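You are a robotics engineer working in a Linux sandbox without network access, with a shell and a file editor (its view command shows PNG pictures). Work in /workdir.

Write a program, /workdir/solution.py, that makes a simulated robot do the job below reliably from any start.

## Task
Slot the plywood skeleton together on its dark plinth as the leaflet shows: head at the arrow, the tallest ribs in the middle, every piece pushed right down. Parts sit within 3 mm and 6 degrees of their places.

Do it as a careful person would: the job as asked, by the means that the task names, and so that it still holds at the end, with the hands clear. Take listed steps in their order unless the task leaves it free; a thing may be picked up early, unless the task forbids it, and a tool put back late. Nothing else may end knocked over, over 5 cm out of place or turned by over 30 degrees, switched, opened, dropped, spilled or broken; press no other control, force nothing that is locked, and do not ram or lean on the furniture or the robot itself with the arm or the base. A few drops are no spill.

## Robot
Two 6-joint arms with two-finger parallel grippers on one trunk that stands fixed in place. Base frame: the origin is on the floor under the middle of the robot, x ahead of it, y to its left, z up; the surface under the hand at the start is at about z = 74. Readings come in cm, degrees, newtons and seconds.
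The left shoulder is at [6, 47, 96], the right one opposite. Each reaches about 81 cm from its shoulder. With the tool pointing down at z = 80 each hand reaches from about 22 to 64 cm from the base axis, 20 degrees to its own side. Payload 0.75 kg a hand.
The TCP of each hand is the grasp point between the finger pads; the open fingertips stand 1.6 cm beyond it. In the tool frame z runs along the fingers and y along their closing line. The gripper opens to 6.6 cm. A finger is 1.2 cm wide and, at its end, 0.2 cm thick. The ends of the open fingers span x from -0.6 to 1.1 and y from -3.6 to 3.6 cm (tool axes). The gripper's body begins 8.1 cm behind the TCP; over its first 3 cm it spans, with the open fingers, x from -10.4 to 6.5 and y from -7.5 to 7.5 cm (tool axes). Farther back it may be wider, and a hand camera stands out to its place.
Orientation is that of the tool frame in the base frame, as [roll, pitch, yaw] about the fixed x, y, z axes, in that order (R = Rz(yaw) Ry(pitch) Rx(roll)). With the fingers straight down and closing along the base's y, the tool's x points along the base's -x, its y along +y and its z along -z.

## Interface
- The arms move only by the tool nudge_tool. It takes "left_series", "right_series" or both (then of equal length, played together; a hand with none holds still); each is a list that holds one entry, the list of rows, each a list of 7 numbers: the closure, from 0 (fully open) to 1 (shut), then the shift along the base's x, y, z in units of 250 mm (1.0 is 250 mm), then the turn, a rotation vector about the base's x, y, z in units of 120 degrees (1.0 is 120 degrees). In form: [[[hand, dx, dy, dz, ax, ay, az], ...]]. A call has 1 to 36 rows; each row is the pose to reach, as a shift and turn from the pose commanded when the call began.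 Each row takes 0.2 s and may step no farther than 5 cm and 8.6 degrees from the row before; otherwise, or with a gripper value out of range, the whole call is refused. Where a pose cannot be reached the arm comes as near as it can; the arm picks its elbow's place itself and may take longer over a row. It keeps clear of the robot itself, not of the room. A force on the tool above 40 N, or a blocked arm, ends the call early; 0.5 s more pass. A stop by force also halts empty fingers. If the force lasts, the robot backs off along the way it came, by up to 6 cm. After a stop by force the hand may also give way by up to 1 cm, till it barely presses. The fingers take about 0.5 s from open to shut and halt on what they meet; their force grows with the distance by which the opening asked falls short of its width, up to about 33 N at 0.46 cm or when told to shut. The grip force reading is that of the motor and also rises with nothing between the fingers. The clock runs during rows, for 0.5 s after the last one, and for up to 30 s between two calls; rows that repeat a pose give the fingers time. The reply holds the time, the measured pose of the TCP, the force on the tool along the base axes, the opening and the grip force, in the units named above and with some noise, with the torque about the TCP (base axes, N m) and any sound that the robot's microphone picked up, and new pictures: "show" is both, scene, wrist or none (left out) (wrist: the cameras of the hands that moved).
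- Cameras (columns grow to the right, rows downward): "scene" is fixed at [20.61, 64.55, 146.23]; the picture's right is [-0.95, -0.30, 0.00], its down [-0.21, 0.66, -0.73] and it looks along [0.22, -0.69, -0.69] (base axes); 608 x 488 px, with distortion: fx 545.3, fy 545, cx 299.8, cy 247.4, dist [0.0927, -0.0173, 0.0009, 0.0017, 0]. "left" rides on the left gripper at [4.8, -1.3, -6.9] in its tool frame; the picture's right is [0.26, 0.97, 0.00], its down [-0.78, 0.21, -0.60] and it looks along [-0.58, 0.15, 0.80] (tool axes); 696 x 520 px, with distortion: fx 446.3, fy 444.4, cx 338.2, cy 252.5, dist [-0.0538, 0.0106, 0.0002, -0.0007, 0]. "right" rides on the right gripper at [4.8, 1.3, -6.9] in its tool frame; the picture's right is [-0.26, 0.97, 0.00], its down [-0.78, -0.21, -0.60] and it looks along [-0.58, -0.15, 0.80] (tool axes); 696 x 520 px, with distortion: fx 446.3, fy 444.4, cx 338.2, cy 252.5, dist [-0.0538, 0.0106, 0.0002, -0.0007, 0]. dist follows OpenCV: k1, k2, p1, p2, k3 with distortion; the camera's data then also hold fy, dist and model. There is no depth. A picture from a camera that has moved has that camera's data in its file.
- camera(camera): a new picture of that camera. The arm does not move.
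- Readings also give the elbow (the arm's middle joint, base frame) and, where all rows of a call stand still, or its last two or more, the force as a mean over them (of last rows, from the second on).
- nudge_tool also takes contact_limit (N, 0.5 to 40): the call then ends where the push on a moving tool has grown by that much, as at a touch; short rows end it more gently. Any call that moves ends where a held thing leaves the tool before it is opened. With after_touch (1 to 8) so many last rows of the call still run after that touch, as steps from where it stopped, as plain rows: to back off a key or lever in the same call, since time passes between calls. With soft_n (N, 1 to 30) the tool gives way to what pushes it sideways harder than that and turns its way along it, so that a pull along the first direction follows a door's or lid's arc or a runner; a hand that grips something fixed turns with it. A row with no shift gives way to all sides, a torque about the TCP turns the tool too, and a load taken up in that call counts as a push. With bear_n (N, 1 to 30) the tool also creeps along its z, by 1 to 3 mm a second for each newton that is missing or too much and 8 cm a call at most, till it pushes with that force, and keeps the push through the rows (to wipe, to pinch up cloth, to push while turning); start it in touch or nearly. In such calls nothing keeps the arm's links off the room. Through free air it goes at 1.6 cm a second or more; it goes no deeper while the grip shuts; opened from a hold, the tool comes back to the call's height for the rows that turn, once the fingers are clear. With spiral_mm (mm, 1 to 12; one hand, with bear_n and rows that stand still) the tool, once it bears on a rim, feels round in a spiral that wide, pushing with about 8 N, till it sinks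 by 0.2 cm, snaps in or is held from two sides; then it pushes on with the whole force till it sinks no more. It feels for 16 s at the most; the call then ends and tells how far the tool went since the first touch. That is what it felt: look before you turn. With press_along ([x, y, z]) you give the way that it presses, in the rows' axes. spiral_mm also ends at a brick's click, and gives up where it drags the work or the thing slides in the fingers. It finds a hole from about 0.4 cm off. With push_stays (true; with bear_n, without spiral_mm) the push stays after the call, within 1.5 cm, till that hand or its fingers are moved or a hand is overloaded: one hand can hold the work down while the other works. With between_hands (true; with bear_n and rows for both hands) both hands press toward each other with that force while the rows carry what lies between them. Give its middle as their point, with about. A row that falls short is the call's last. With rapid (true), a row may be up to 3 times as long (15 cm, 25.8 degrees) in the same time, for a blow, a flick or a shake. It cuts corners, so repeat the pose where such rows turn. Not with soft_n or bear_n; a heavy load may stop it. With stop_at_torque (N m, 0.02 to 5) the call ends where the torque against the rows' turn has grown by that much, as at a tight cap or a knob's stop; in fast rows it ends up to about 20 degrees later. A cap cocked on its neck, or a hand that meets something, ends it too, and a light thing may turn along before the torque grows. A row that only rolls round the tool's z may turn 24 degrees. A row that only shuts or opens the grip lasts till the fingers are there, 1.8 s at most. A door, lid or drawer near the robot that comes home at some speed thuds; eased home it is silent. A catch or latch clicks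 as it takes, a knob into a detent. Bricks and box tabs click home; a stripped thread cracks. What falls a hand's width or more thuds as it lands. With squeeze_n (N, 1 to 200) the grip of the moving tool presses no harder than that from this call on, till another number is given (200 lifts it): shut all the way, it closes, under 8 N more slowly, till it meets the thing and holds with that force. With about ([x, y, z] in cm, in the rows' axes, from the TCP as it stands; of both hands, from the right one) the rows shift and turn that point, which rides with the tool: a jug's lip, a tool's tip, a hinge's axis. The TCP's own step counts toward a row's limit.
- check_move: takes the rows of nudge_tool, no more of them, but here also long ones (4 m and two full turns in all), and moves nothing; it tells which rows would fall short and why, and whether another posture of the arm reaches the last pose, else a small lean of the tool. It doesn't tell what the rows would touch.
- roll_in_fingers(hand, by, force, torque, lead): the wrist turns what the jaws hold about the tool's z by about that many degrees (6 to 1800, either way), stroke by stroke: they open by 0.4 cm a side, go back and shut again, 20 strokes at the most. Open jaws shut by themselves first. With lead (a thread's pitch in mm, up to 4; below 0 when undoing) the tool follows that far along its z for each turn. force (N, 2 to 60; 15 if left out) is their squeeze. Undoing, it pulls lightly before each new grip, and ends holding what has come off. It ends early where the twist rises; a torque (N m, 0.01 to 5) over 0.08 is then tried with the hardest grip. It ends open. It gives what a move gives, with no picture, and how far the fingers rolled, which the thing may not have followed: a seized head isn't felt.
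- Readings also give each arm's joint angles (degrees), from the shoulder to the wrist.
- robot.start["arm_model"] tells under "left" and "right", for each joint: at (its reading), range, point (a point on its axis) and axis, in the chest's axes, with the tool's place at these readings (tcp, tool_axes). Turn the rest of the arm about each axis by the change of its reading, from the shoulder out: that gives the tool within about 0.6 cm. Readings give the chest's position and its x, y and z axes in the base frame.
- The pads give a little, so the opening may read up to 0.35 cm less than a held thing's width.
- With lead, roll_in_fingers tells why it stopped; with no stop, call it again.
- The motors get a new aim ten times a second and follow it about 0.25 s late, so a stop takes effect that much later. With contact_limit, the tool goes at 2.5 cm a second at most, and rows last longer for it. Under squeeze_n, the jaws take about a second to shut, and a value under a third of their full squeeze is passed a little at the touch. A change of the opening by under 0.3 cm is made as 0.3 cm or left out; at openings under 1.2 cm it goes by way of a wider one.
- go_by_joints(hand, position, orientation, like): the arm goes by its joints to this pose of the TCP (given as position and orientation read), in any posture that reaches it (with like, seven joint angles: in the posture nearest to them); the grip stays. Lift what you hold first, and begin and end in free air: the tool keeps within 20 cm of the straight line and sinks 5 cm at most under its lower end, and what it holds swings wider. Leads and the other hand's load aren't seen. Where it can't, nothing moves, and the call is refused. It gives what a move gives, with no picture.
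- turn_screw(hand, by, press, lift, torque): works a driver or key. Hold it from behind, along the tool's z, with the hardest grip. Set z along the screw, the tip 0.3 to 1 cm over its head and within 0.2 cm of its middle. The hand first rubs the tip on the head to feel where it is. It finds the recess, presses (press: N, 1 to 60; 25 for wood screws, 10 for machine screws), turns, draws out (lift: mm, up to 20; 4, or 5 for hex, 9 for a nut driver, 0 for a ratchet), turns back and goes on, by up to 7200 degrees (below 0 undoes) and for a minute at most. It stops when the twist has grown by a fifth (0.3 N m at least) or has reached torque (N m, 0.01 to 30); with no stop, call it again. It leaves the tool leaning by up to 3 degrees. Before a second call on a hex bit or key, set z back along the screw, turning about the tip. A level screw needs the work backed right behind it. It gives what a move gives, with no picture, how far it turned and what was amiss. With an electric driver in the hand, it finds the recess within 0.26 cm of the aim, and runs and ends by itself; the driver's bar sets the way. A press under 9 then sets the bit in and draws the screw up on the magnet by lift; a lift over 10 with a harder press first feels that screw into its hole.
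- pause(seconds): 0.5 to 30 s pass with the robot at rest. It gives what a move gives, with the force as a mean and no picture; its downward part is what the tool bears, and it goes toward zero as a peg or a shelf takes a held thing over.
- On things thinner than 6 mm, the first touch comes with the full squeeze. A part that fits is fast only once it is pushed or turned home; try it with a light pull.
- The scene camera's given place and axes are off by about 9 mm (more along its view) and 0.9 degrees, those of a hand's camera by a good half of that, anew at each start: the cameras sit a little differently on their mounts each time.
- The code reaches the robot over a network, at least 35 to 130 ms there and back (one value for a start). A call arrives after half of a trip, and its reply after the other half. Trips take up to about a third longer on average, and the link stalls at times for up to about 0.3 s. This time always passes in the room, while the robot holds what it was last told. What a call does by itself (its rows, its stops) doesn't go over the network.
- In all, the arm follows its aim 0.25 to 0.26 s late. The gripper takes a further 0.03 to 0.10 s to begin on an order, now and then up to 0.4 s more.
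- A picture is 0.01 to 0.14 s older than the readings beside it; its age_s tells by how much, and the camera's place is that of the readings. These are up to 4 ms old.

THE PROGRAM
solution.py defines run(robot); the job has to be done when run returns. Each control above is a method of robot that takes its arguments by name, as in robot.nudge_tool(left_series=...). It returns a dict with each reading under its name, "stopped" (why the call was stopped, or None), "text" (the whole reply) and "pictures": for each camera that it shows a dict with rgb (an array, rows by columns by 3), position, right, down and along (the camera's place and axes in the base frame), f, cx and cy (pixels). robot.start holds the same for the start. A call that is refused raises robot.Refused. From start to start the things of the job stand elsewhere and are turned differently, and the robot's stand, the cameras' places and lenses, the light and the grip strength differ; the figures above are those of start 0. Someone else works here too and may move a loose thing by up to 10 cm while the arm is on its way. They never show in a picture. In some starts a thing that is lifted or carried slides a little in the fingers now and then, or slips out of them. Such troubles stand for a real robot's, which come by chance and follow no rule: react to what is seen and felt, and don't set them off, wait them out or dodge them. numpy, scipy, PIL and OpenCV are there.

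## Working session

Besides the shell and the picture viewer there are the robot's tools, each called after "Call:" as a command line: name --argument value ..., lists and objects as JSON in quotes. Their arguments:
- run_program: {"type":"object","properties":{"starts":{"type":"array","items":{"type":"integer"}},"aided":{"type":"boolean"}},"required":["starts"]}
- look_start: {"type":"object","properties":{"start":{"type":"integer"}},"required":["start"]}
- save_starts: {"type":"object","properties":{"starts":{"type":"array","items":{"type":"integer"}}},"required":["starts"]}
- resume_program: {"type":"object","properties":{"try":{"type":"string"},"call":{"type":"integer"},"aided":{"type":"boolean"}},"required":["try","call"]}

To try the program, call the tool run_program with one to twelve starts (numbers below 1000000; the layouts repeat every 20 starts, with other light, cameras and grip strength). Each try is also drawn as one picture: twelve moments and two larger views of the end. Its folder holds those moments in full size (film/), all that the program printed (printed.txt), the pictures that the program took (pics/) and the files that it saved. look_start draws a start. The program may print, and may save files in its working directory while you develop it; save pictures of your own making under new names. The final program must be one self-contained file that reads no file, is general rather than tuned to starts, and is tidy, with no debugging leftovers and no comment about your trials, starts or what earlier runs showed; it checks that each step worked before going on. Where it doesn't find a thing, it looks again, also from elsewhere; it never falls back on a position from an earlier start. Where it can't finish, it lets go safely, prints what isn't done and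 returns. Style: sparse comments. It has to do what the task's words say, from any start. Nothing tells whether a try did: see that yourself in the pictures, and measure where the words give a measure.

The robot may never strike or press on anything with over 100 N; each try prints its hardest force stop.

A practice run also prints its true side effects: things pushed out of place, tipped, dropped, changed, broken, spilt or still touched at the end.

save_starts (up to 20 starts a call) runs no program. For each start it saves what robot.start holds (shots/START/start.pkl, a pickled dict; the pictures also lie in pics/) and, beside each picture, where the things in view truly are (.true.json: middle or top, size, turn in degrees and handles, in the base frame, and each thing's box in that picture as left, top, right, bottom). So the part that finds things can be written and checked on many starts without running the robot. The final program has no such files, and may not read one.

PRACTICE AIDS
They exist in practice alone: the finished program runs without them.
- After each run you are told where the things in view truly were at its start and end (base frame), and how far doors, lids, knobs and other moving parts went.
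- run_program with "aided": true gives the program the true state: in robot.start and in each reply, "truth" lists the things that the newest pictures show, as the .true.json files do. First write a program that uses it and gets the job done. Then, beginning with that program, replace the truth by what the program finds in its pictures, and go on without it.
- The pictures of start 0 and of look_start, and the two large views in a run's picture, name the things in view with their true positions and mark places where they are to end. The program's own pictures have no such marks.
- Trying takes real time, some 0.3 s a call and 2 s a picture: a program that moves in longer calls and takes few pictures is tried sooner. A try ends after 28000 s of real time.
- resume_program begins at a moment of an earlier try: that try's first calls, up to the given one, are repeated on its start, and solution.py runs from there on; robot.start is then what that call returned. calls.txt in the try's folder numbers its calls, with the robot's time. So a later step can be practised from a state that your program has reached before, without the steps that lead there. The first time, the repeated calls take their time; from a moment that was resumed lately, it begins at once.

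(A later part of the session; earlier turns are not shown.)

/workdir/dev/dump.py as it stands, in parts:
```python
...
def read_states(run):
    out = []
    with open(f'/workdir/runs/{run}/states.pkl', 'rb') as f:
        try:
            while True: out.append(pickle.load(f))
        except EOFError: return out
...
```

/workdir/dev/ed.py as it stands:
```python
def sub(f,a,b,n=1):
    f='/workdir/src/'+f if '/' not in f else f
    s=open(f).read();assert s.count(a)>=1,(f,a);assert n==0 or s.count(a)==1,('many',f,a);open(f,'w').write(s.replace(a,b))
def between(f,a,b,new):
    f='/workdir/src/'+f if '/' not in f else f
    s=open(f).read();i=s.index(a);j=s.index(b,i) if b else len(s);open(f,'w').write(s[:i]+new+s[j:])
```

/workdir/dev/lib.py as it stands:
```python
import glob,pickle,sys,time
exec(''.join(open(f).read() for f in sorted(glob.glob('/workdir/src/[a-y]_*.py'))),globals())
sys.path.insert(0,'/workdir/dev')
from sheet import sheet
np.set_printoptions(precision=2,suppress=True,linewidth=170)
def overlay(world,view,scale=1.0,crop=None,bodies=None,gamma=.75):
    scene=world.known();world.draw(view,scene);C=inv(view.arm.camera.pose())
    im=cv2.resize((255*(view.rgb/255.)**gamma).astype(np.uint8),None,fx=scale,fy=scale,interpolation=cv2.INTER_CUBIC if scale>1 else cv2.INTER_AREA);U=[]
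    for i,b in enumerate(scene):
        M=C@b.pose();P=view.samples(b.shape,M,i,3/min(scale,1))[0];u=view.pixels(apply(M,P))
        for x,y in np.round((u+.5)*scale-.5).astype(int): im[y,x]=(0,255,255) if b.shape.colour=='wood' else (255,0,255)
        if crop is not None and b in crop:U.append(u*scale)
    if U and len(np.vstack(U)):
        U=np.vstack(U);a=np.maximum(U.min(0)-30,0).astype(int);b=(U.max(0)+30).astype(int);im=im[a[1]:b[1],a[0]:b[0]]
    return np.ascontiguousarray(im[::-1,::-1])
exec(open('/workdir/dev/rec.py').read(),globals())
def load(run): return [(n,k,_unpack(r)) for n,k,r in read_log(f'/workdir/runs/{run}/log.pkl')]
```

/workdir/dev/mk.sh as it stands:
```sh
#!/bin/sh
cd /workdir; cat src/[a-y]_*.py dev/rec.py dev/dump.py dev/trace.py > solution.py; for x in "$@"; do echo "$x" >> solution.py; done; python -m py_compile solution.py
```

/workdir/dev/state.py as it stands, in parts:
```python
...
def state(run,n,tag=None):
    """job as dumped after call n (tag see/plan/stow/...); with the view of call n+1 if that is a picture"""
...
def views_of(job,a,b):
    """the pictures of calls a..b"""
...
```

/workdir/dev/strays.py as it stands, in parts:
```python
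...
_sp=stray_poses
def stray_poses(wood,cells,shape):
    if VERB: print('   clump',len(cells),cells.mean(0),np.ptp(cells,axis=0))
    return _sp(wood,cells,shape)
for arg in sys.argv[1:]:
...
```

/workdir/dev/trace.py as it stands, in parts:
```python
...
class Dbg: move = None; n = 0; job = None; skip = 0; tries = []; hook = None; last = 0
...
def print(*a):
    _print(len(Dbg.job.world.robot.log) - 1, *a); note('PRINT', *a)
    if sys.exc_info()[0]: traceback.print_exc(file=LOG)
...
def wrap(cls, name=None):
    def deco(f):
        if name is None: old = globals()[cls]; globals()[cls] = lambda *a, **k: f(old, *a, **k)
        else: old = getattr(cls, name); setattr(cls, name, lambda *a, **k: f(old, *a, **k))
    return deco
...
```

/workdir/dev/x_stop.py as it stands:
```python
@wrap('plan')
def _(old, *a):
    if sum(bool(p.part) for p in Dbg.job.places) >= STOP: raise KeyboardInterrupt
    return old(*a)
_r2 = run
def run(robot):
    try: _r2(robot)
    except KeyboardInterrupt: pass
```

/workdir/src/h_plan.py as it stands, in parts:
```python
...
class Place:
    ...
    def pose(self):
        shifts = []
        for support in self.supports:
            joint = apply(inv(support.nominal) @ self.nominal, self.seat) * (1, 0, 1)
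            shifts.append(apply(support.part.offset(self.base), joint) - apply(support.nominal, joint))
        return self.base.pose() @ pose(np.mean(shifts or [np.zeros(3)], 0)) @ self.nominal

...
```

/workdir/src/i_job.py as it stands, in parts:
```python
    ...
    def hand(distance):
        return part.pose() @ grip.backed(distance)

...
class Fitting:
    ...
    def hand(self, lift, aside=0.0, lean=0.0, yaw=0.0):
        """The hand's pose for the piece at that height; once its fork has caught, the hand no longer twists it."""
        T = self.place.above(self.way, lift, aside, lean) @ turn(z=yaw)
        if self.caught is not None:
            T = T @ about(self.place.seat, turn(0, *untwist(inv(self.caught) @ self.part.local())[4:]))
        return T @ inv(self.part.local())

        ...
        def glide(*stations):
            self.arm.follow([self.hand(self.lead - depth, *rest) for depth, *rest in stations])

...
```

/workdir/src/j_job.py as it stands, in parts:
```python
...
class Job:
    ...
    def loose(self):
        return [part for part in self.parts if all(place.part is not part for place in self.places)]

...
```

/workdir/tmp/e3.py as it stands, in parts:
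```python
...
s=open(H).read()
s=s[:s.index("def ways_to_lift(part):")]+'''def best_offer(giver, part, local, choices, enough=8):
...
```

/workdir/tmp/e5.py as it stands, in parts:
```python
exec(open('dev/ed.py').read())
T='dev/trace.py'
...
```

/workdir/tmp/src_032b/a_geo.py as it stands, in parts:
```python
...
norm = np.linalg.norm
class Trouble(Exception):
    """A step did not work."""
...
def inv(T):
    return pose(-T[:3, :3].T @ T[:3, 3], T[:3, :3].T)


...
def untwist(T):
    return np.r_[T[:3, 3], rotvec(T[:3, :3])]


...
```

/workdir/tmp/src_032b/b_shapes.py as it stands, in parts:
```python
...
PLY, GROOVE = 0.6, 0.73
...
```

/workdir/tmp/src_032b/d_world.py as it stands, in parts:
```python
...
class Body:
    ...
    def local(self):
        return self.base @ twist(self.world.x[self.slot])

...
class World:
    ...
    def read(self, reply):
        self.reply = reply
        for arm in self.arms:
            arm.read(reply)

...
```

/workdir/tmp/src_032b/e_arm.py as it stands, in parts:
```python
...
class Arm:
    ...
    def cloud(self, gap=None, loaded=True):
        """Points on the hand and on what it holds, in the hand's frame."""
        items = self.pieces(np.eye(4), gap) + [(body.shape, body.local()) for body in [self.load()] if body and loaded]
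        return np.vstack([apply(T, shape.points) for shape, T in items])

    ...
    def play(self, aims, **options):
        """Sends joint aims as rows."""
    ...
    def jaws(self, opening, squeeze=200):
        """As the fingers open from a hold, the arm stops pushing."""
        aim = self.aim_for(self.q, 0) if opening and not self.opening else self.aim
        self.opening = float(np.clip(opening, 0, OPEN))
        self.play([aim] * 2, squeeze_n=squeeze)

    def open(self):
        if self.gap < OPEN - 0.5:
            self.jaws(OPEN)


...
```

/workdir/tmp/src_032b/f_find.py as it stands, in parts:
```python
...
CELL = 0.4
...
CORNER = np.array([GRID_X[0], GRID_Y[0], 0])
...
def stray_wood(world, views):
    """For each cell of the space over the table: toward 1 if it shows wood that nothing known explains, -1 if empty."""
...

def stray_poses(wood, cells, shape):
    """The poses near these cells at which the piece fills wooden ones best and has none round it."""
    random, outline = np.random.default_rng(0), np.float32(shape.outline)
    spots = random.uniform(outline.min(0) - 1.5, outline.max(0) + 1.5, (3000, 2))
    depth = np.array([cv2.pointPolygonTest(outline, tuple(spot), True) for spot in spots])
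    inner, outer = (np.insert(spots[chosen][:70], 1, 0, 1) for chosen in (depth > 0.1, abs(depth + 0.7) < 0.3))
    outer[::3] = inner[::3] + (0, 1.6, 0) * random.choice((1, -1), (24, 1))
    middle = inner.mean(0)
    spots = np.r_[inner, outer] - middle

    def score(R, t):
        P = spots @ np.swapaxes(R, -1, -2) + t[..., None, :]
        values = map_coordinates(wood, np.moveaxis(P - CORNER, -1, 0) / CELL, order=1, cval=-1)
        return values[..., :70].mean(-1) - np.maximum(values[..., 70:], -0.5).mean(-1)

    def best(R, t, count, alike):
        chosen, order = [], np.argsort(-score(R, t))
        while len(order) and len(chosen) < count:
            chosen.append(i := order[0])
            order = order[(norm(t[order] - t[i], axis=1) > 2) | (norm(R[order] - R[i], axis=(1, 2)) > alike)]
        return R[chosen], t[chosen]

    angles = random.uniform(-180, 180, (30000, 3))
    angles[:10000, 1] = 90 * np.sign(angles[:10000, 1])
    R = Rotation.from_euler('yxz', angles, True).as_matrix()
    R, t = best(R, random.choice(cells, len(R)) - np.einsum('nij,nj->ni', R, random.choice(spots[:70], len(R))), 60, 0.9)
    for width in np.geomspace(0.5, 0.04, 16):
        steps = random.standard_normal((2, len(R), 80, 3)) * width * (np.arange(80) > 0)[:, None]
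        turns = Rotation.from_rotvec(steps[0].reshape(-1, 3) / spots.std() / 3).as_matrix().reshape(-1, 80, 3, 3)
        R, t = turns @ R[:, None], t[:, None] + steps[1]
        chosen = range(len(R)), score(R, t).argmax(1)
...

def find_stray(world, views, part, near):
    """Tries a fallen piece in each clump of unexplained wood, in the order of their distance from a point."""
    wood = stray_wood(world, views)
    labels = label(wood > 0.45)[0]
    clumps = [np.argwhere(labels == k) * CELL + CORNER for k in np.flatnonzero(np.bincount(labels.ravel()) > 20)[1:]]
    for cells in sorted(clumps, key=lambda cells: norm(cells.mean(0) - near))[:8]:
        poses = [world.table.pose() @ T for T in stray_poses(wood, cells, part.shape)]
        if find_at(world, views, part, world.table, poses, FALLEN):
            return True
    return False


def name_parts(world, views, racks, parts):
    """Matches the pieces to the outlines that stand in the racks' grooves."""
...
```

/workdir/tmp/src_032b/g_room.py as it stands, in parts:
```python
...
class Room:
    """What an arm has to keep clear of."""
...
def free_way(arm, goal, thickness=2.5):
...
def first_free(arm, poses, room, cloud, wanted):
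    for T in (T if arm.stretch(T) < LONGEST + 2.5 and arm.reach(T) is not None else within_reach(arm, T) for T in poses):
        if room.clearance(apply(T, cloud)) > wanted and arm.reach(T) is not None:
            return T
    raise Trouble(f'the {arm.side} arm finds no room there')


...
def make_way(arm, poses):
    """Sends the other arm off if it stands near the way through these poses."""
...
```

```bash
cd /workdir; cat > tmp/t2.py <<'EOF'
exec(open('/workdir/dev/state.py').read())
run='033_start83';n=102
S=read_states(run);nm=[s['n'] for s in S if s['tag']=='name' and s['n']>n][0];st=[s['n'] for s in S if s['tag']=='stock' and s['n']<nm][-1]
true=state(run,144,'plan')[0].spine.local()
job,_=state(run,nm,'name');w=job.world;views=views_of(job,st+1,nm)
racked=[p for p in job.loose() if not p.parent and p is not job.spine]
name_parts(w,views,job.racks,racked)
wood=stray_wood(w,views);labels=label(wood>.45)[0]
clumps=[np.argwhere(labels==k)*CELL+CORNER for k in np.flatnonzero(np.bincount(labels.ravel())>20)[1:]]
cells=min(clumps,key=lambda c:norm(c.mean(0)-(52,7,0)))
pickle.dump((wood,cells,true),open('tmp/wood83.pkl','wb'))
t=time.time()
for T in stray_poses(wood,cells,job.spine.shape): print(untwist(inv(true)@T))
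print(time.time()-t)
im=np.hstack([wood[70:120,110:220,k] for k in range(5)]);cv2.imwrite('tmp/a.png',cv2.resize((im*127+127).astype(np.uint8),None,fx=2.5,fy=2.5,interpolation=0))
EOF
python tmp/t2.py
```

```text
[  0.47  -0.43   1.82 -45.08   1.29   2.89]
[ -0.23  -0.35   1.06 -22.11  -0.12   1.29]
[   1.69   -0.43    1.76   -9.67  -68.16 -166.1 ]
[  2.92   1.75   4.06 139.65  -0.16  -9.39]
[ -1.96   1.55   4.35  -4.29 169.63 -56.4 ]
[  -1.56   -0.53    2.3    -6.19  -89.2  -155.28]
[  4.12  -0.45   1.82 -54.91   0.97   3.5 ]
[ -0.03   1.33   4.48 152.35   1.33  -9.62]
1.7179248332977295
```

View /workdir/tmp/a.png

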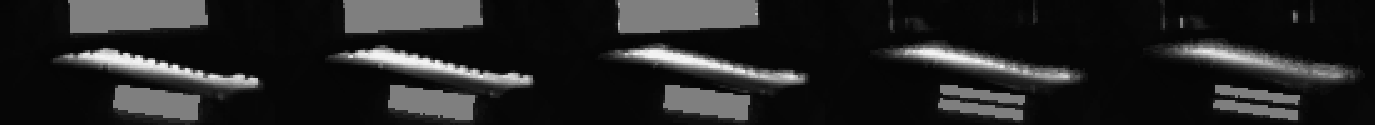

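```bash
cd /workdir; cat > tmp/e6.py <<'EOF'
exec(open('dev/ed.py').read())
F='src/f_find.py'
sub(F,'''def stray_poses(wood, cells, shape):
    """The poses near these cells at which the piece fills wooden ones best and has none round it."""''','''def stray_poses(wood, cells, shape, flat):
    """The poses near these cells, flat on the table or any, at which the piece fills wood and has none round it."""''')
between(F,"    angles = random.uniform(-180, 180, (30000, 3))","def find_stray(",'''    angles = random.uniform(-180, 180, (20000, 3))
    angles[:, 1] = 90 * np.sign(angles[:, 1]) if flat else angles[:, 1]
    R = Rotation.from_euler('yxz', angles, True).as_matrix()
    t = random.choice(cells, len(R)) - np.einsum('nij,nj->ni', R, random.choice(spots[:70], len(R)))
    t[:, 2] = PLY / 2 if flat else t[:, 2]
    R, t = best(R, t, 30 if flat else 60, 0.9)
    for width in np.geomspace(0.5, 0.04, 16):
        turns, steps = random.standard_normal((2, len(R), 80, 3)) * width * (np.arange(80) > 0)[:, None]
        if flat:
            turns[..., :2] = steps[..., 2] = 0
        turns = Rotation.from_rotvec(turns.reshape(-1, 3) / spots.std() / 3).as_matrix().reshape(-1, 80, 3, 3)
        R, t = turns @ R[:, None], t[:, None] + steps
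        chosen = range(len(R)), score(R, t).argmax(1)
        R, t = R[chosen], t[chosen]
    return [pose(p, M) @ pose(-middle) for M, p in zip(*best(R, t, 4 if flat else 8, 0.4))]


''')
sub(F,"for T in stray_poses(wood, cells, part.shape)]","for flat in (True, False) for T in stray_poses(wood, cells, part.shape, flat)]")
sub('dev/strays.py',"def stray_poses(wood,cells,shape):","def stray_poses(wood,cells,shape,flat):")
sub('dev/strays.py',"_sp(wood,cells,shape)","_sp(wood,cells,shape,flat)")
EOF
python tmp/e6.py; (V=1 python dev/strays.py 033_start83:102 033_start83:230 030_start71:257 030_start70:230 > tmp/k1.txt 2>&1 & V=1 python dev/strays.py  025_start61:678 023_start20:633 024_start28:630 > tmp/k2.txt 2>&1; wait); cat tmp/k1.txt tmp/k2.txt | cut -c1-150 | grep -v "^       "
```

```text
   clump 700 [51.76  7.09  0.6 ] [ 5.2 28.   2. ]
   clump 700 [51.76  7.09  0.6 ] [ 5.2 28.   2. ]
033_start83 backbone 18 found True 28.4s
  => [52.76  9.72 74.35] [-0.01  0.    1.  ] [-0.97  0.24 -0.01] vote [752.  75.]
   clump 691 [51.66  6.57  0.59] [ 4.8 26.8  2. ]
   clump 691 [51.66  6.57  0.59] [ 4.8 26.8  2. ]
033_start83 backbone 18 found True 23.3s
  => [52.76  9.72 74.34] [-0.01  0.    1.  ] [-0.97  0.24 -0.01] vote [771.  71.]
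   clump 21 [49.49 -8.48  4.97] [0.4 2.4 2. ]
   clump 21 [49.49 -8.48  4.97] [0.4 2.4 2. ]
   clump 704 [ 40.4  -15.02   1.43] [6.4 8.8 3.6]
   clump 704 [ 40.4  -15.02   1.43] [6.4 8.8 3.6]
030_start71 short rib 17 found True 28.9s
  => [ 40.09 -14.41  75.54] [ 0.3  -0.04  0.95] [-0.43  0.88  0.18] vote [499.  21.]
   clump 42 [46.5  -6.18  6.9 ] [1.2 1.6 3.2]
   clump 42 [46.5  -6.18  6.9 ] [1.2 1.6 3.2]
030_start70 tallest rib 17 found True 18.1s
  => [48.92 -4.69 84.7 ] [-0.09 -0.91  0.4 ] [0.02 0.4  0.92] vote [455.  16.]
   clump 319 [ 52.14 -25.3    1.74] [5.2 3.2 3.6]
   clump 319 [ 52.14 -25.3    1.74] [5.2 3.2 3.6]
025_start61 skull half 17 found True 26.0s
  => [ 51.21 -25.65  76.  ] [ 0.43 -0.9   0.01] [-0.01  0.    1.  ] vote [119.   9.]
   clump 312 [48.25 14.85  1.67] [2. 6. 4.]
   clump 312 [48.25 14.85  1.67] [2. 6. 4.]
023_start20 skull half 18 found True 29.6s
  => [48.19 15.91 75.74] [ 1.   -0.06  0.  ] [ 0.01  0.06 -1.  ] vote [420.  21.]
   clump 110 [55.21 23.34  1.75] [3.2 1.2 4. ]
   clump 110 [55.21 23.34  1.75] [3.2 1.2 4. ]
024_start28 tail bone 17 found True 23.1s
  => [55.12 23.37 76.14] [-0.03 -1.    0.  ] [0.01 0.   1.  ] vote [120.   7.]
```

```bash
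cd /workdir; dev/mk.sh "RESUME=('032_start83',102);STOP=3;TRIES=3" "$(cat dev/x_stop.py)"
```

```text
(no output)
```

Call:
resume_program --try "032_start83" --call 102

```text
start 83: the program ran to its end; ended at 454 s after 84 calls; force stops 0; side effects: none; picture: runs/034_start83/film.png
truly, at the start (base frame, cm): dark plinth middle [41.6, 5.8, 74.7], turned -86.0 degrees; pair of legs middle [28.4, 14.2, 78.0], turned -88.0 degrees; pair of legs middle [26.5, -3.1, 78.0], turned -90.0 degrees; backbone middle [58.0, 7.8, 77.0], turned -99.0 degrees; shortest rib middle [27.7, 32.2, 78.0], turned -88.0 degrees; short rib middle [26.4, -17.5, 78.9], turned -90.0 degrees; tall rib middle [28.1, 21.4, 79.8], turned -88.0 degrees; tallest rib middle [27.4, 39.4, 80.7], turned -88.0 degrees; tallest rib middle [26.4, -10.3, 80.7], turned -90.0 degrees; tall rib middle [26.4, -21.1, 79.8], turned -90.0 degrees; short rib middle [28.0, 25.0, 78.9], turned -88.0 degrees; shortest rib middle [28.2, 17.8, 78.0], turned -88.0 degrees; tail bone middle [27.6, 35.8, 76.5], turned -88.0 degrees; tail bone middle [26.4, -13.9, 76.5], turned -90.0 degrees; neck crosspiece middle [26.5, -6.7, 75.9], turned -90.0 degrees; skull half middle [27.8, 28.6, 76.3], turned 2.0 degrees
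truly, at the end (base frame, cm): dark plinth middle [41.6, 5.8, 74.7], turned -86.0 degrees; pair of legs middle [41.1, 14.8, 78.0], turned -86.0 degrees; pair of legs middle [42.2, -3.1, 78.0], turned -87.0 degrees; backbone middle [41.7, 4.6, 80.8], turned -86.0 degrees; shortest rib middle [27.7, 32.2, 78.0], turned -88.0 degrees; short rib middle [26.4, -17.5, 78.9], turned -90.0 degrees; tall rib middle [28.1, 21.4, 79.8], turned -88.0 degrees; tallest rib middle [26.4, -10.3, 80.7], turned -90.0 degrees; tall rib middle [26.4, -21.1, 79.8], turned -90.0 degrees; short rib middle [28.0, 25.0, 78.9], turned -88.0 degrees; shortest rib middle [28.2, 17.8, 78.0], turned -88.0 degrees; tail bone middle [26.4, -13.9, 76.5], turned -90.0 degrees; neck crosspiece middle [26.5, -6.7, 75.9], turned -90.0 degrees; skull half middle [27.8, 28.6, 76.3], turned 2.0 degrees; skull half middle [26.4, -24.7, 76.3], turned 0.0 degrees; long slotted holder middle [27.9, 26.8, 74.7], turned -88.0 degrees
real 251 cpu 131 b1
```

```bash
cd /workdir; cat runs/034_start83/trace.txt | cut -c1-170 | head -60; ls runs/034_start83/see | head -20
```

```text
102 231s STOW
103 233s STOCK
126 278s CHECK faults [] worst 0.3 0.2 0.2 |0.1 0.1 0.1 at [0 1 0 0 1 0]
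144 322s  names views 18 margin [191 191 213] least [147 176 185]
144 322s  find_at backbone True
144 322s  find_stray backbone True 52.73 9.73 74.37 n -0.03 0.00 1.00 up -0.97 0.24 -0.03
144 322s  racks ['nAtCBs+', 'DBCs+DtA'] [np.float64(1.0), np.float64(0.9779411764705882)]
144 322s STOW
144 322s PICK backbone L w3.6(-8.0,1.8)t-0 c1.3
147 361s  see l 8
156 373s  gap 3.47 1.3 0.0 2.0 |0.0 0.1 0.0
156 373s HANDOVER
157 373s  see l 8
161 416s  see r 7
167 426s  took backbone R w0.6(2.0,2.0)t25 c1.0 gap 0.50 -0.3 0.0 0.6 |0.0 0.1 -0.0
167 426s PUT plinth 0.0 0.0
169 435s   mv16 lag -0.8 -0.1 -0.1 q -0.0 0.1 -0.2 0.1 0.4 -0.1 -> 0.2 -0.9 40.8 |-0.3 -0.1 0.2
171 441s  vantage yaw -50 dip 28 dist 28 of 21
172 441s  see r 9-97 err 1.2 -1.4 38.0 |-0.6 -0.0 0.3 sd 0.4 0.3 0.2 base 41.10 5.74 -86.7
173 441s  see l 9999 err 0.7 -1.7 37.8 |-0.4 -0.1 0.2 sd 0.1 0.1 0.1 base 41.15 5.72 -86.7
174 444s   mv1 lag -0.1 -0.4 -0.7 q -0.0 0.0 0.0 -0.0 0.0 -0.5 -> 0.4 -0.2 29.8 |0.1 -0.1 0.4
175 444s  see r 9-97 err 0.5 -0.4 29.9 |0.1 -0.1 0.5 sd 0.2 0.1 0.2 base 41.15 5.72 -86.7
176 444s  see l 9999 err 0.4 -0.4 29.6 |0.2 -0.0 0.5 sd 0.1 0.1 0.1 base 41.15 5.72 -86.7
177 446s   mv5 lag -0.3 -0.6 -0.9 q -0.0 0.1 -0.0 0.1 0.2 -0.5 -> 0.6 -0.5 16.5 |-0.0 -0.1 0.4
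178 446s  see r 9--7 err 0.4 -0.4 17.0 |-0.2 -0.2 0.3 sd 0.4 0.3 0.2 base 41.14 5.70 -86.7
179 446s  see l 9899 err 0.2 -0.4 16.9 |-0.1 -0.1 0.3 sd 0.1 0.1 0.1 base 41.16 5.72 -86.7
180 449s   mv6 lag 0.1 0.3 -1.1 q -0.0 -0.0 0.4 0.2 -0.6 -0.4 -> -0.3 0.3 -0.0 |0.2 0.3 0.1
181 449s  see r 9--7 err -0.0 0.3 -0.1 |0.1 -0.0 0.0 sd 0.4 0.2 0.2 base 41.15 5.73 -86.7
182 449s  see l 9999 err 0.4 0.3 -0.3 |0.1 0.1 0.1 sd 0.1 0.1 0.1 base 41.15 5.74 -86.7
183 451s   mv1 lag 0.5 1.0 2.9 q -0.1 -0.0 -0.4 0.3 0.4 -0.2 -> -1.0 0.4 -0.0 |-0.1 0.1 0.2
186 454s  see l 9998 err 0.1 0.1 -0.0 |0.1 0.1 0.1 sd 0.2 0.2 0.2 base 41.14 5.70 -86.7
0147.jpg
0157.jpg
0161.jpg
0172.jpg
0173.jpg
0175.jpg
0176.jpg
0178.jpg
0179.jpg
0181.jpg
0182.jpg
0186.jpg
9000.jpg
9001.jpg
9002.jpg
9003.jpg
9004.jpg
9005.jpg
9006.jpg
9007.jpg
```

View /workdir/runs/034_start83/film.png

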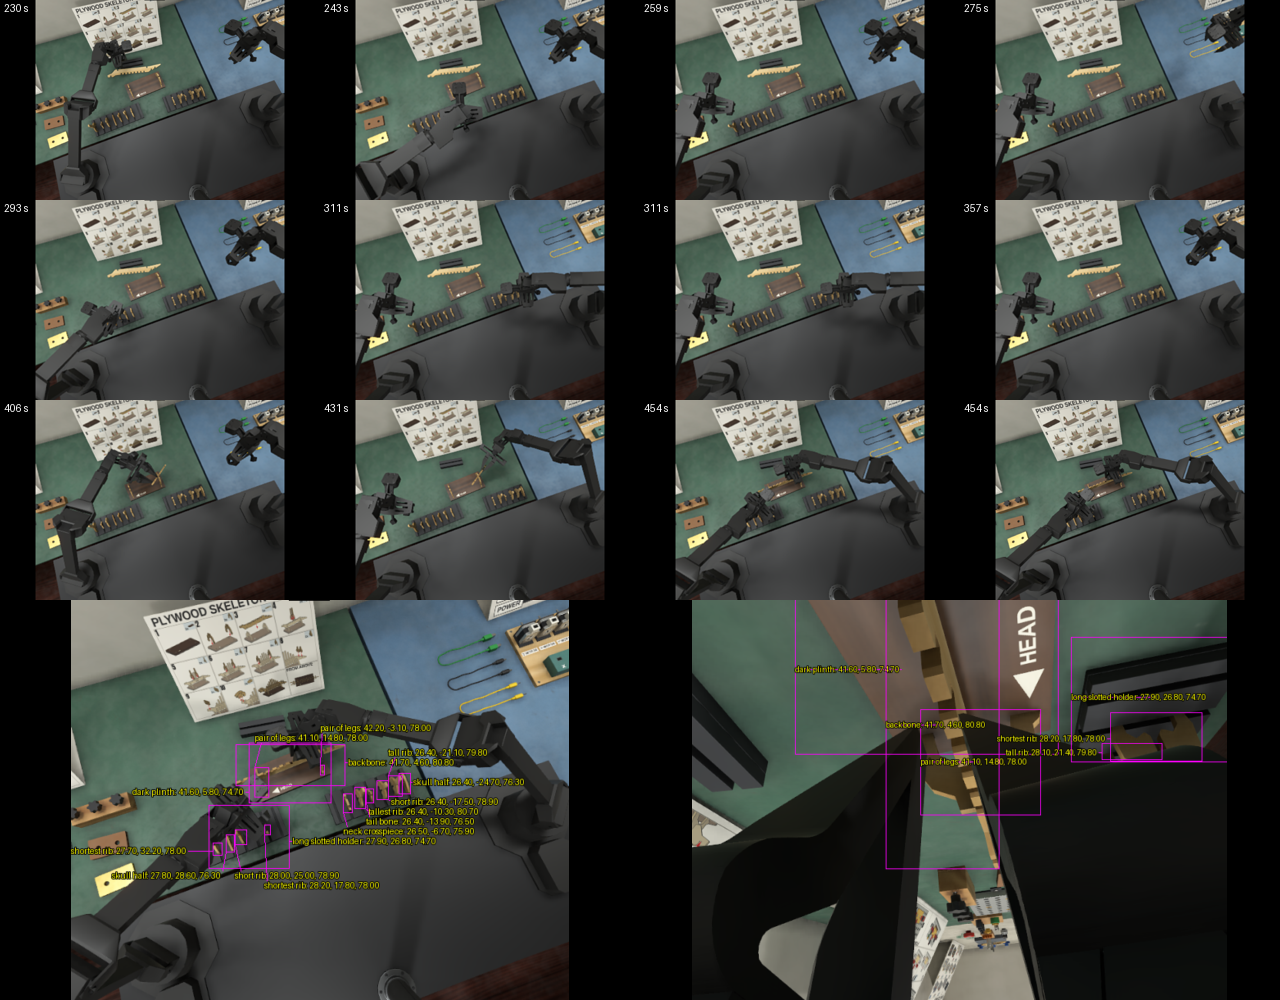

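```bash
cd /workdir; cat > dev/x_drop.py <<'EOF'
@wrap(Fitting, 'arrive')
def _(old, f):
    if not hasattr(Dbg, 'rnd'):
        Dbg.rnd = np.random.default_rng(int(os.getcwd().split('start')[-1]) + SALT); Dbg.drops = set(Dbg.rnd.choice(16, DROPS, replace=False))
    k = sum(bool(p.part) for p in Dbg.job.places)
    if k not in Dbg.drops: return old(f)
    Dbg.drops.remove(k); arm = f.arm
    above = first_free(arm, [f.hand(f.lead + h, *f.slant) for h in np.arange(1.5, 30)], Room(arm, alone=True), arm.cloud(), 0.9)
    make_way(arm, [above]); path = free_way(arm, above); n = int(len(path) * Dbg.rnd.uniform(0, 1))
    if n: arm.glide(path[:n])
    print('TESTDROP', f.part.name, F(f.part.pose()[:3, 3], 0))
    arm.jaws(arm.gap + 1.2); arm.play([arm.aim] * 3); arm.jaws(0)
    raise Trouble('test drop stayed in the fingers')
EOF
dev/mk.sh "SALT=0;DROPS=3;TRIES=7" "$(cat dev/x_drop.py)"
```

```text
(no output)
```

Call:
run_program --starts '[1,2,3,4,6,7]'

```text
start 1: the program ran to its end; ended at 1213 s after 491 calls; force stops 0; side effects: none; picture: runs/035_start1/film.png
truly, at the start (base frame, cm): dark plinth middle [42.8, -9.0, 74.7], turned -87.0 degrees; pair of legs middle [27.5, -5.7, 78.0], turned -92.0 degrees; pair of legs middle [28.4, -13.0, 78.0], turned -90.0 degrees; backbone middle [53.8, -4.4, 77.0], turned -95.0 degrees; shortest rib middle [28.0, 12.3, 78.0], turned -92.0 degrees; short rib middle [28.4, -27.4, 78.9], turned -90.0 degrees; tall rib middle [27.7, 1.5, 79.8], turned -92.0 degrees; tallest rib middle [28.2, 19.5, 80.7], turned -92.0 degrees; tallest rib middle [28.4, -20.2, 80.7], turned -90.0 degrees; tall rib middle [28.3, -31.0, 79.8], turned -90.0 degrees; short rib middle [27.8, 5.1, 78.9], turned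 -92.0 degrees; shortest rib middle [27.6, -2.1, 78.0], turned -92.0 degrees; tail bone middle [28.1, 15.9, 76.5], turned -92.0 degrees; tail bone middle [28.4, -23.8, 76.5], turned -90.0 degrees; neck crosspiece middle [28.4, -16.6, 75.9], turned -90.0 degrees; skull half middle [27.9, 8.7, 76.3], turned -2.0 degrees
truly, at the end (base frame, cm): dark plinth middle [42.8, -9.0, 74.7], turned -87.0 degrees; pair of legs middle [42.4, 0.0, 78.0], turned -87.0 degrees; pair of legs middle [43.3, -18.0, 78.0], turned -87.0 degrees; backbone middle [42.9, -10.2, 80.8], turned -87.0 degrees; shortest rib middle [28.0, 12.3, 78.0], turned -92.0 degrees; short rib middle [24.2, -32.2, 75.7], turned 44.0 degrees; tall rib middle [43.0, -12.0, 83.3], turned -87.0 degrees; tallest rib middle [42.8, -8.0, 84.2], turned -87.0 degrees; tallest rib middle [42.9, -10.0, 84.2], turned -87.0 degrees; tall rib middle [42.7, -6.0, 83.3], turned 93.0 degrees; short rib middle [27.8, 5.1, 78.9], turned -92.0 degrees; shortest rib middle [27.6, -2.1, 78.0], turned -92.0 degrees; tail bone middle [28.1, 15.9, 76.5], turned -92.0 degrees; tail bone middle [28.4, -23.8, 76.5], turned -90.0 degrees; neck crosspiece middle [28.4, -16.6, 75.9], turned -90.0 degrees; skull half middle [27.9, 8.7, 76.3], turned -2.0 degrees
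213 TESTDROP tall rib 43 -6 85
216 Trouble: the tall rib slipped out of the fingers.
301 TESTDROP short rib 29 -27 85
304 Trouble: the short rib slipped out of the fingers.
344 Trouble: the short rib was not found.
380 Trouble: the short rib was not found.
416 Trouble: the short rib was not found.
454 Trouble: the short rib was not found.
490 Trouble: the short rib was not found.
491 Not done: the short rib is not in its place; the short rib is not in its place; the shortest rib is not in its place; the shortest rib is not in its place; the tail bone is not in its place; the tail bone is not in its place; the neck crosspiece is not in its place; the skull half is not in its place; the skull half is not in its place.
real 2136 cpu 924 p1 p1 b1 A1 A1 B1 B0 B1 C0

start 2: the program ran to its end; ended at 1510 s after 821 calls; force stops 0; side effects: none; picture: runs/035_start2/film.png
truly, at the start (base frame, cm): dark plinth middle [51.9, -4.1, 74.7], turned -89.0 degrees; pair of legs middle [36.8, -6.5, 78.0], turned -90.0 degrees; pair of legs middle [37.6, -12.2, 78.0], turned -86.0 degrees; backbone middle [63.2, -8.5, 77.0], turned -83.0 degrees; shortest rib middle [36.8, 11.5, 78.0], turned -90.0 degrees; short rib middle [38.6, -26.6, 78.9], turned -86.0 degrees; tall rib middle [36.8, 0.7, 79.8], turned -90.0 degrees; tallest rib middle [36.8, 18.7, 80.7], turned -90.0 degrees; tallest rib middle [38.1, -19.4, 80.7], turned -86.0 degrees; tall rib middle [38.8, -30.2, 79.8], turned -86.0 degrees; short rib middle [36.8, 4.3, 78.9], turned -90.0 degrees; shortest rib middle [36.8, -2.9, 78.0], turned -90.0 degrees; tail bone middle [36.8, 15.1, 76.5], turned -90.0 degrees; tail bone middle [38.4, -23.0, 76.5], turned -86.0 degrees; neck crosspiece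 middle [37.9, -15.8, 75.9], turned -86.0 degrees; skull half middle [36.8, 7.9, 76.3], turned 0.0 degrees
truly, at the end (base frame, cm): dark plinth middle [51.9, -4.1, 74.7], turned -89.0 degrees; pair of legs middle [51.7, 4.9, 78.0], turned -89.0 degrees; pair of legs middle [52.2, -13.1, 78.0], turned -88.0 degrees; backbone middle [52.0, -5.3, 80.8], turned -88.0 degrees; shortest rib middle [51.7, 2.9, 81.5], turned -88.0 degrees; short rib middle [51.8, 0.9, 82.4], turned -88.0 degrees; tall rib middle [52.0, -7.1, 83.3], turned -89.0 degrees; tallest rib middle [52.0, -5.1, 84.2], turned -88.0 degrees; tallest rib middle [51.9, -3.1, 84.2], turned 92.0 degrees; tall rib middle [51.8, -1.1, 83.3], turned -88.0 degrees; short rib middle [52.1, -9.1, 82.4], turned -88.0 degrees; shortest rib middle [52.1, -11.1, 81.5], turned -88.0 degrees; tail bone middle [52.3, -15.7, 81.2], turned -88.0 degrees; tail bone middle [52.3, -18.1, 80.2], turned -89.0 degrees; neck crosspiece middle [51.5, 9.3, 82.6], turned -88.0 degrees; skull half middle [50.1, 10.4, 83.3], turned -88.0 degrees
74 TESTDROP pair of legs 37 -6 78
77 Trouble: the pair of legs slipped out of the fingers.
182 TESTDROP tallest rib 48 -11 86
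185 Trouble: the tallest rib slipped out of the fingers.
505 TESTDROP tail bone 50 -19 83
508 Trouble: the tail bone slipped out of the fingers.
821 The skeleton is complete.
real 1736 cpu 364 p1 p0 p1 b1 A0 A1 A1 B1 B1 C1 C1 D1 D1 t0 t1 t1 t1 n1 n1 s1 s1 s1

start 3: the program ran to its end; ended at 1560 s after 846 calls; force stops 0; side effects: none; picture: runs/035_start3/film.png
truly, at the start (base frame, cm): dark plinth middle [41.6, 5.8, 74.7], turned -86.0 degrees; pair of legs middle [28.4, 14.2, 78.0], turned -88.0 degrees; pair of legs middle [26.5, -3.1, 78.0], turned -90.0 degrees; backbone middle [58.0, 7.8, 77.0], turned -99.0 degrees; shortest rib middle [27.7, 32.2, 78.0], turned -88.0 degrees; short rib middle [26.4, -17.5, 78.9], turned -90.0 degrees; tall rib middle [28.1, 21.4, 79.8], turned -88.0 degrees; tallest rib middle [27.4, 39.4, 80.7], turned -88.0 degrees; tallest rib middle [26.4, -10.3, 80.7], turned -90.0 degrees; tall rib middle [26.4, -21.1, 79.8], turned -90.0 degrees; short rib middle [28.0, 25.0, 78.9], turned -88.0 degrees; shortest rib middle [28.2, 17.8, 78.0], turned -88.0 degrees; tail bone middle [27.6, 35.8, 76.5], turned -88.0 degrees; tail bone middle [26.4, -13.9, 76.5], turned -90.0 degrees; neck crosspiece middle [26.5, -6.7, 75.9], turned -90.0 degrees; skull half middle [27.8, 28.6, 76.3], turned 2.0 degrees
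truly, at the end (base frame, cm): dark plinth middle [41.6, 5.8, 74.7], turned -86.0 degrees; pair of legs middle [41.0, 14.8, 78.0], turned -86.0 degrees; pair of legs middle [42.2, -3.2, 78.0], turned 94.0 degrees; backbone middle [41.7, 4.6, 80.8], turned -86.0 degrees; shortest rib middle [42.0, -1.1, 81.5], turned 94.0 degrees; short rib middle [41.9, 0.8, 82.4], turned -87.0 degrees; tall rib middle [41.4, 8.8, 83.3], turned -86.0 degrees; tallest rib middle [41.5, 6.8, 84.2], turned -86.0 degrees; tallest rib middle [41.7, 4.8, 84.2], turned -86.0 degrees; tall rib middle [41.8, 2.8, 83.3], turned -86.0 degrees; short rib middle [41.3, 10.8, 82.4], turned -86.0 degrees; shortest rib middle [41.2, 12.8, 81.5], turned 94.0 degrees; tail bone middle [42.3, -5.8, 81.2], turned -86.0 degrees; tail bone middle [42.5, -8.2, 80.2], turned -86.0 degrees; neck crosspiece middle [40.7, 19.2, 82.6], turned -86.0 degrees; skull half middle [42.0, 20.5, 83.3], turned -86.0 degrees
73 TESTDROP pair of legs 35 -3 79
76 Trouble: the pair of legs slipped out of the fingers.
187 TESTDROP backbone 58 9 79
190 Trouble: the backbone slipped out of the fingers.
525 TESTDROP tail bone 28 -13 83
528 Trouble: the tail bone slipped out of the fingers.
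846 The skeleton is complete.
real 1878 cpu 459 p1 p0 p2 b0 b1 A'1 A1 B1 B1 C1 C1 D1 D1 t0 t1 t1 t1 n1 s'1 s2 s1

start 4: the program ran to its end; ended at 1705 s after 819 calls; force stops 0; side effects: none; picture: runs/035_start4/film.png
truly, at the start (base frame, cm): dark plinth middle [48.8, 11.8, 74.7], turned -94.0 degrees; pair of legs middle [34.0, 19.0, 78.0], turned -92.0 degrees; pair of legs middle [33.5, 2.7, 78.0], turned -87.0 degrees; backbone middle [58.8, 7.8, 77.0], turned -90.0 degrees; shortest rib middle [34.6, 36.9, 78.0], turned -92.0 degrees; short rib middle [34.3, -11.7, 78.9], turned -87.0 degrees; tall rib middle [34.2, 26.1, 79.8], turned -92.0 degrees; tallest rib middle [34.9, 44.1, 80.7], turned -92.0 degrees; tallest rib middle [33.9, -4.5, 80.7], turned -87.0 degrees; tall rib middle [34.6, -15.3, 79.8], turned -87.0 degrees; short rib middle [34.4, 29.7, 78.9], turned -92.0 degrees; shortest rib middle [34.1, 22.6, 78.0], turned -92.0 degrees; tail bone middle [34.8, 40.5, 76.5], turned -92.0 degrees; tail bone middle [34.1, -8.1, 76.5], turned -87.0 degrees; neck crosspiece middle [33.7, -0.9, 75.9], turned -87.0 degrees; skull half middle [34.4, 33.3, 76.3], turned -2.0 degrees
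truly, at the end (base frame, cm): dark plinth middle [48.8, 11.8, 74.7], turned -94.0 degrees; pair of legs middle [49.4, 20.8, 78.0], turned -94.0 degrees; pair of legs middle [48.1, 2.8, 78.0], turned -94.0 degrees; backbone middle [48.7, 10.6, 80.8], turned -94.0 degrees; shortest rib middle [48.3, 4.9, 81.5], turned 82.0 degrees; short rib middle [48.4, 6.9, 82.4], turned -94.0 degrees; tall rib middle [49.0, 14.8, 83.3], turned -94.0 degrees; tallest rib middle [48.8, 12.8, 84.2], turned -94.0 degrees; tallest rib middle [48.7, 10.8, 84.2], turned -94.0 degrees; tall rib middle [48.6, 8.8, 83.3], turned -94.0 degrees; short rib middle [49.1, 16.8, 82.4], turned -94.0 degrees; shortest rib middle [49.2, 18.8, 81.5], turned -94.0 degrees; tail bone middle [47.9, 0.3, 81.2], turned -94.0 degrees; tail bone middle [47.7, -2.1, 80.2], turned -94.0 degrees; neck crosspiece middle [49.7, 25.2, 82.6], turned -94.0 degrees; skull half middle [51.2, 26.3, 83.3], turned -94.0 degrees
321 TESTDROP shortest rib 35 37 79
324 Trouble: the shortest rib slipped out of the fingers.
363 Trouble: the tail bone was not found.
401 Trouble: the tail bone was not found.
439 Trouble: the tail bone was not found.
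491 Trouble: the shortest rib is not where it was.
722 TESTDROP skull half 43 29 88
725 Trouble: the skull half slipped out of the fingers.
813 TESTDROP skull half 37 -14 78
816 Trouble: the skull half slipped out of the fingers.
819 Not done: the skull half is not in its place.
real 2370 cpu 768 p1 p1 b1 A1 A1 B1 B1 C1 C1 D1 D0 D1 D1 t1 t1 t1 n1 s0 s1 s0

start 6: the program ran to its end; ended at 1149 s after 481 calls; force stops 0; side effects: none; picture: runs/035_start6/film.png
truly, at the start (base frame, cm): dark plinth middle [48.3, -4.2, 74.7], turned -85.0 degrees; pair of legs middle [33.5, 0.4, 78.0], turned -95.0 degrees; pair of legs middle [33.2, -9.5, 78.0], turned -94.0 degrees; backbone middle [59.2, -3.1, 77.0], turned -84.0 degrees; shortest rib middle [34.9, 18.3, 78.0], turned -95.0 degrees; short rib middle [32.2, -23.9, 78.9], turned -94.0 degrees; tall rib middle [34.0, 7.5, 79.8], turned -95.0 degrees; tallest rib middle [35.5, 25.5, 80.7], turned -95.0 degrees; tallest rib middle [32.7, -16.7, 80.7], turned -94.0 degrees; tall rib middle [31.9, -27.5, 79.8], turned -94.0 degrees; short rib middle [34.3, 11.1, 78.9], turned -95.0 degrees; shortest rib middle [33.7, 3.9, 78.0], turned -95.0 degrees; tail bone middle [35.2, 21.9, 76.5], turned -95.0 degrees; tail bone middle [32.4, -20.3, 76.5], turned -94.0 degrees; neck crosspiece middle [32.9, -13.1, 75.9], turned -94.0 degrees; skull half middle [34.6, 14.7, 76.3], turned -5.0 degrees
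truly, at the end (base frame, cm): dark plinth middle [48.3, -4.2, 74.7], turned -85.0 degrees; pair of legs middle [47.5, 4.8, 78.0], turned -85.0 degrees; pair of legs middle [49.2, -13.1, 78.0], turned -85.0 degrees; backbone middle [48.4, -5.3, 80.8], turned -85.0 degrees; shortest rib middle [34.9, 18.3, 78.0], turned -95.0 degrees; short rib middle [32.2, -23.9, 78.9], turned -94.0 degrees; tall rib middle [48.6, -7.1, 83.3], turned -85.0 degrees; tallest rib middle [48.2, -3.1, 84.2], turned -85.0 degrees; tallest rib middle [48.4, -5.1, 84.2], turned -85.0 degrees; tall rib middle [41.8, -15.5, 74.9], turned -154.0 degrees; short rib middle [34.3, 11.1, 78.9], turned -95.0 degrees; shortest rib middle [33.7, 4.0, 78.0], turned -95.0 degrees; tail bone middle [35.2, 21.9, 76.5], turned -95.0 degrees; tail bone middle [32.4, -20.3, 76.5], turned -94.0 degrees; neck crosspiece middle [32.9, -13.1, 75.9], turned -94.0 degrees; skull half middle [34.6, 14.7, 76.3], turned -5.0 degrees
248 TESTDROP tall rib 35 -24 95
251 Trouble: the tall rib slipped out of the fingers.
292 Trouble: the tall rib was not found.
330 Trouble: the tall rib was not found.
368 Trouble: the tall rib was not found.
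404 Trouble: the tall rib was not found.
442 Trouble: the tall rib was not found.
480 Trouble: the tall rib was not found.
481 Not done: the tall rib is not in its place; the short rib is not in its place; the short rib is not in its place; the shortest rib is not in its place; the shortest rib is not in its place; the tail bone is not in its place; the tail bone is not in its place; the neck crosspiece is not in its place; the skull half is not in its place; the skull half is not in its place.
real 2247 cpu 1045 p1 p2 b1 A1 A1 B1 B0

start 7: the program ran to its end; ended at 1540 s after 774 calls; force stops 0; side effects: none; picture: runs/035_start7/film.png
truly, at the start (base frame, cm): dark plinth middle [42.2, 5.4, 74.7], turned -97.0 degrees; pair of legs middle [28.3, 11.6, 78.0], turned -90.0 degrees; pair of legs middle [27.4, -3.0, 78.0], turned -93.0 degrees; backbone middle [55.4, 12.6, 77.0], turned -104.0 degrees; shortest rib middle [28.5, 29.6, 78.0], turned -90.0 degrees; short rib middle [26.7, -17.4, 78.9], turned -93.0 degrees; tall rib middle [28.4, 18.8, 79.8], turned -90.0 degrees; tallest rib middle [28.5, 36.8, 80.7], turned -90.0 degrees; tallest rib middle [27.0, -10.2, 80.7], turned -93.0 degrees; tall rib middle [26.5, -21.0, 79.8], turned -93.0 degrees; short rib middle [28.4, 22.4, 78.9], turned -90.0 degrees; shortest rib middle [28.4, 15.2, 78.0], turned -90.0 degrees; tail bone middle [28.5, 33.2, 76.5], turned -90.0 degrees; tail bone middle [26.9, -13.8, 76.5], turned -93.0 degrees; neck crosspiece middle [27.2, -6.6, 75.9], turned -93.0 degrees; skull half middle [28.4, 26.0, 76.3], turned 0.0 degrees
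truly, at the end (base frame, cm): dark plinth middle [42.2, 5.4, 74.7], turned -97.0 degrees; pair of legs middle [41.0, -3.5, 78.0], turned -97.0 degrees; pair of legs middle [43.4, 14.4, 78.0], turned -97.0 degrees; backbone middle [42.1, 4.3, 80.8], turned -98.0 degrees; shortest rib middle [41.3, -1.5, 81.5], turned 82.0 degrees; short rib middle [41.6, 0.5, 82.4], turned -97.0 degrees; tall rib middle [42.6, 8.4, 83.3], turned -98.0 degrees; tallest rib middle [42.3, 6.5, 84.2], turned -98.0 degrees; tallest rib middle [42.1, 4.5, 84.2], turned -98.0 degrees; tall rib middle [41.8, 2.5, 83.3], turned -98.0 degrees; short rib middle [42.9, 10.4, 82.4], turned -98.0 degrees; shortest rib middle [43.1, 12.4, 81.5], turned 82.0 degrees; tail bone middle [40.7, -6.1, 81.2], turned -98.0 degrees; tail bone middle [40.4, -8.4, 80.2], turned -98.0 degrees; neck crosspiece middle [44.0, 18.7, 82.6], turned -98.0 degrees; skull half middle [42.7, 20.1, 83.3], turned -98.0 degrees
291 TESTDROP shortest rib 28 30 82
294 Trouble: the shortest rib slipped out of the fingers.
392 TESTDROP shortest rib 28 15 85
395 Trouble: the shortest rib slipped out of the fingers.
622 TESTDROP neck crosspiece 44 19 90
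625 Trouble: the neck crosspiece slipped out of the fingers.
774 The skeleton is complete.
real 1755 cpu 358 p1 p1 b1 A1 A1 B1 B1 C1 C1 D0 D1 D0 D1 D1 t1 t1 t1 n0 s1 s1 s1
```

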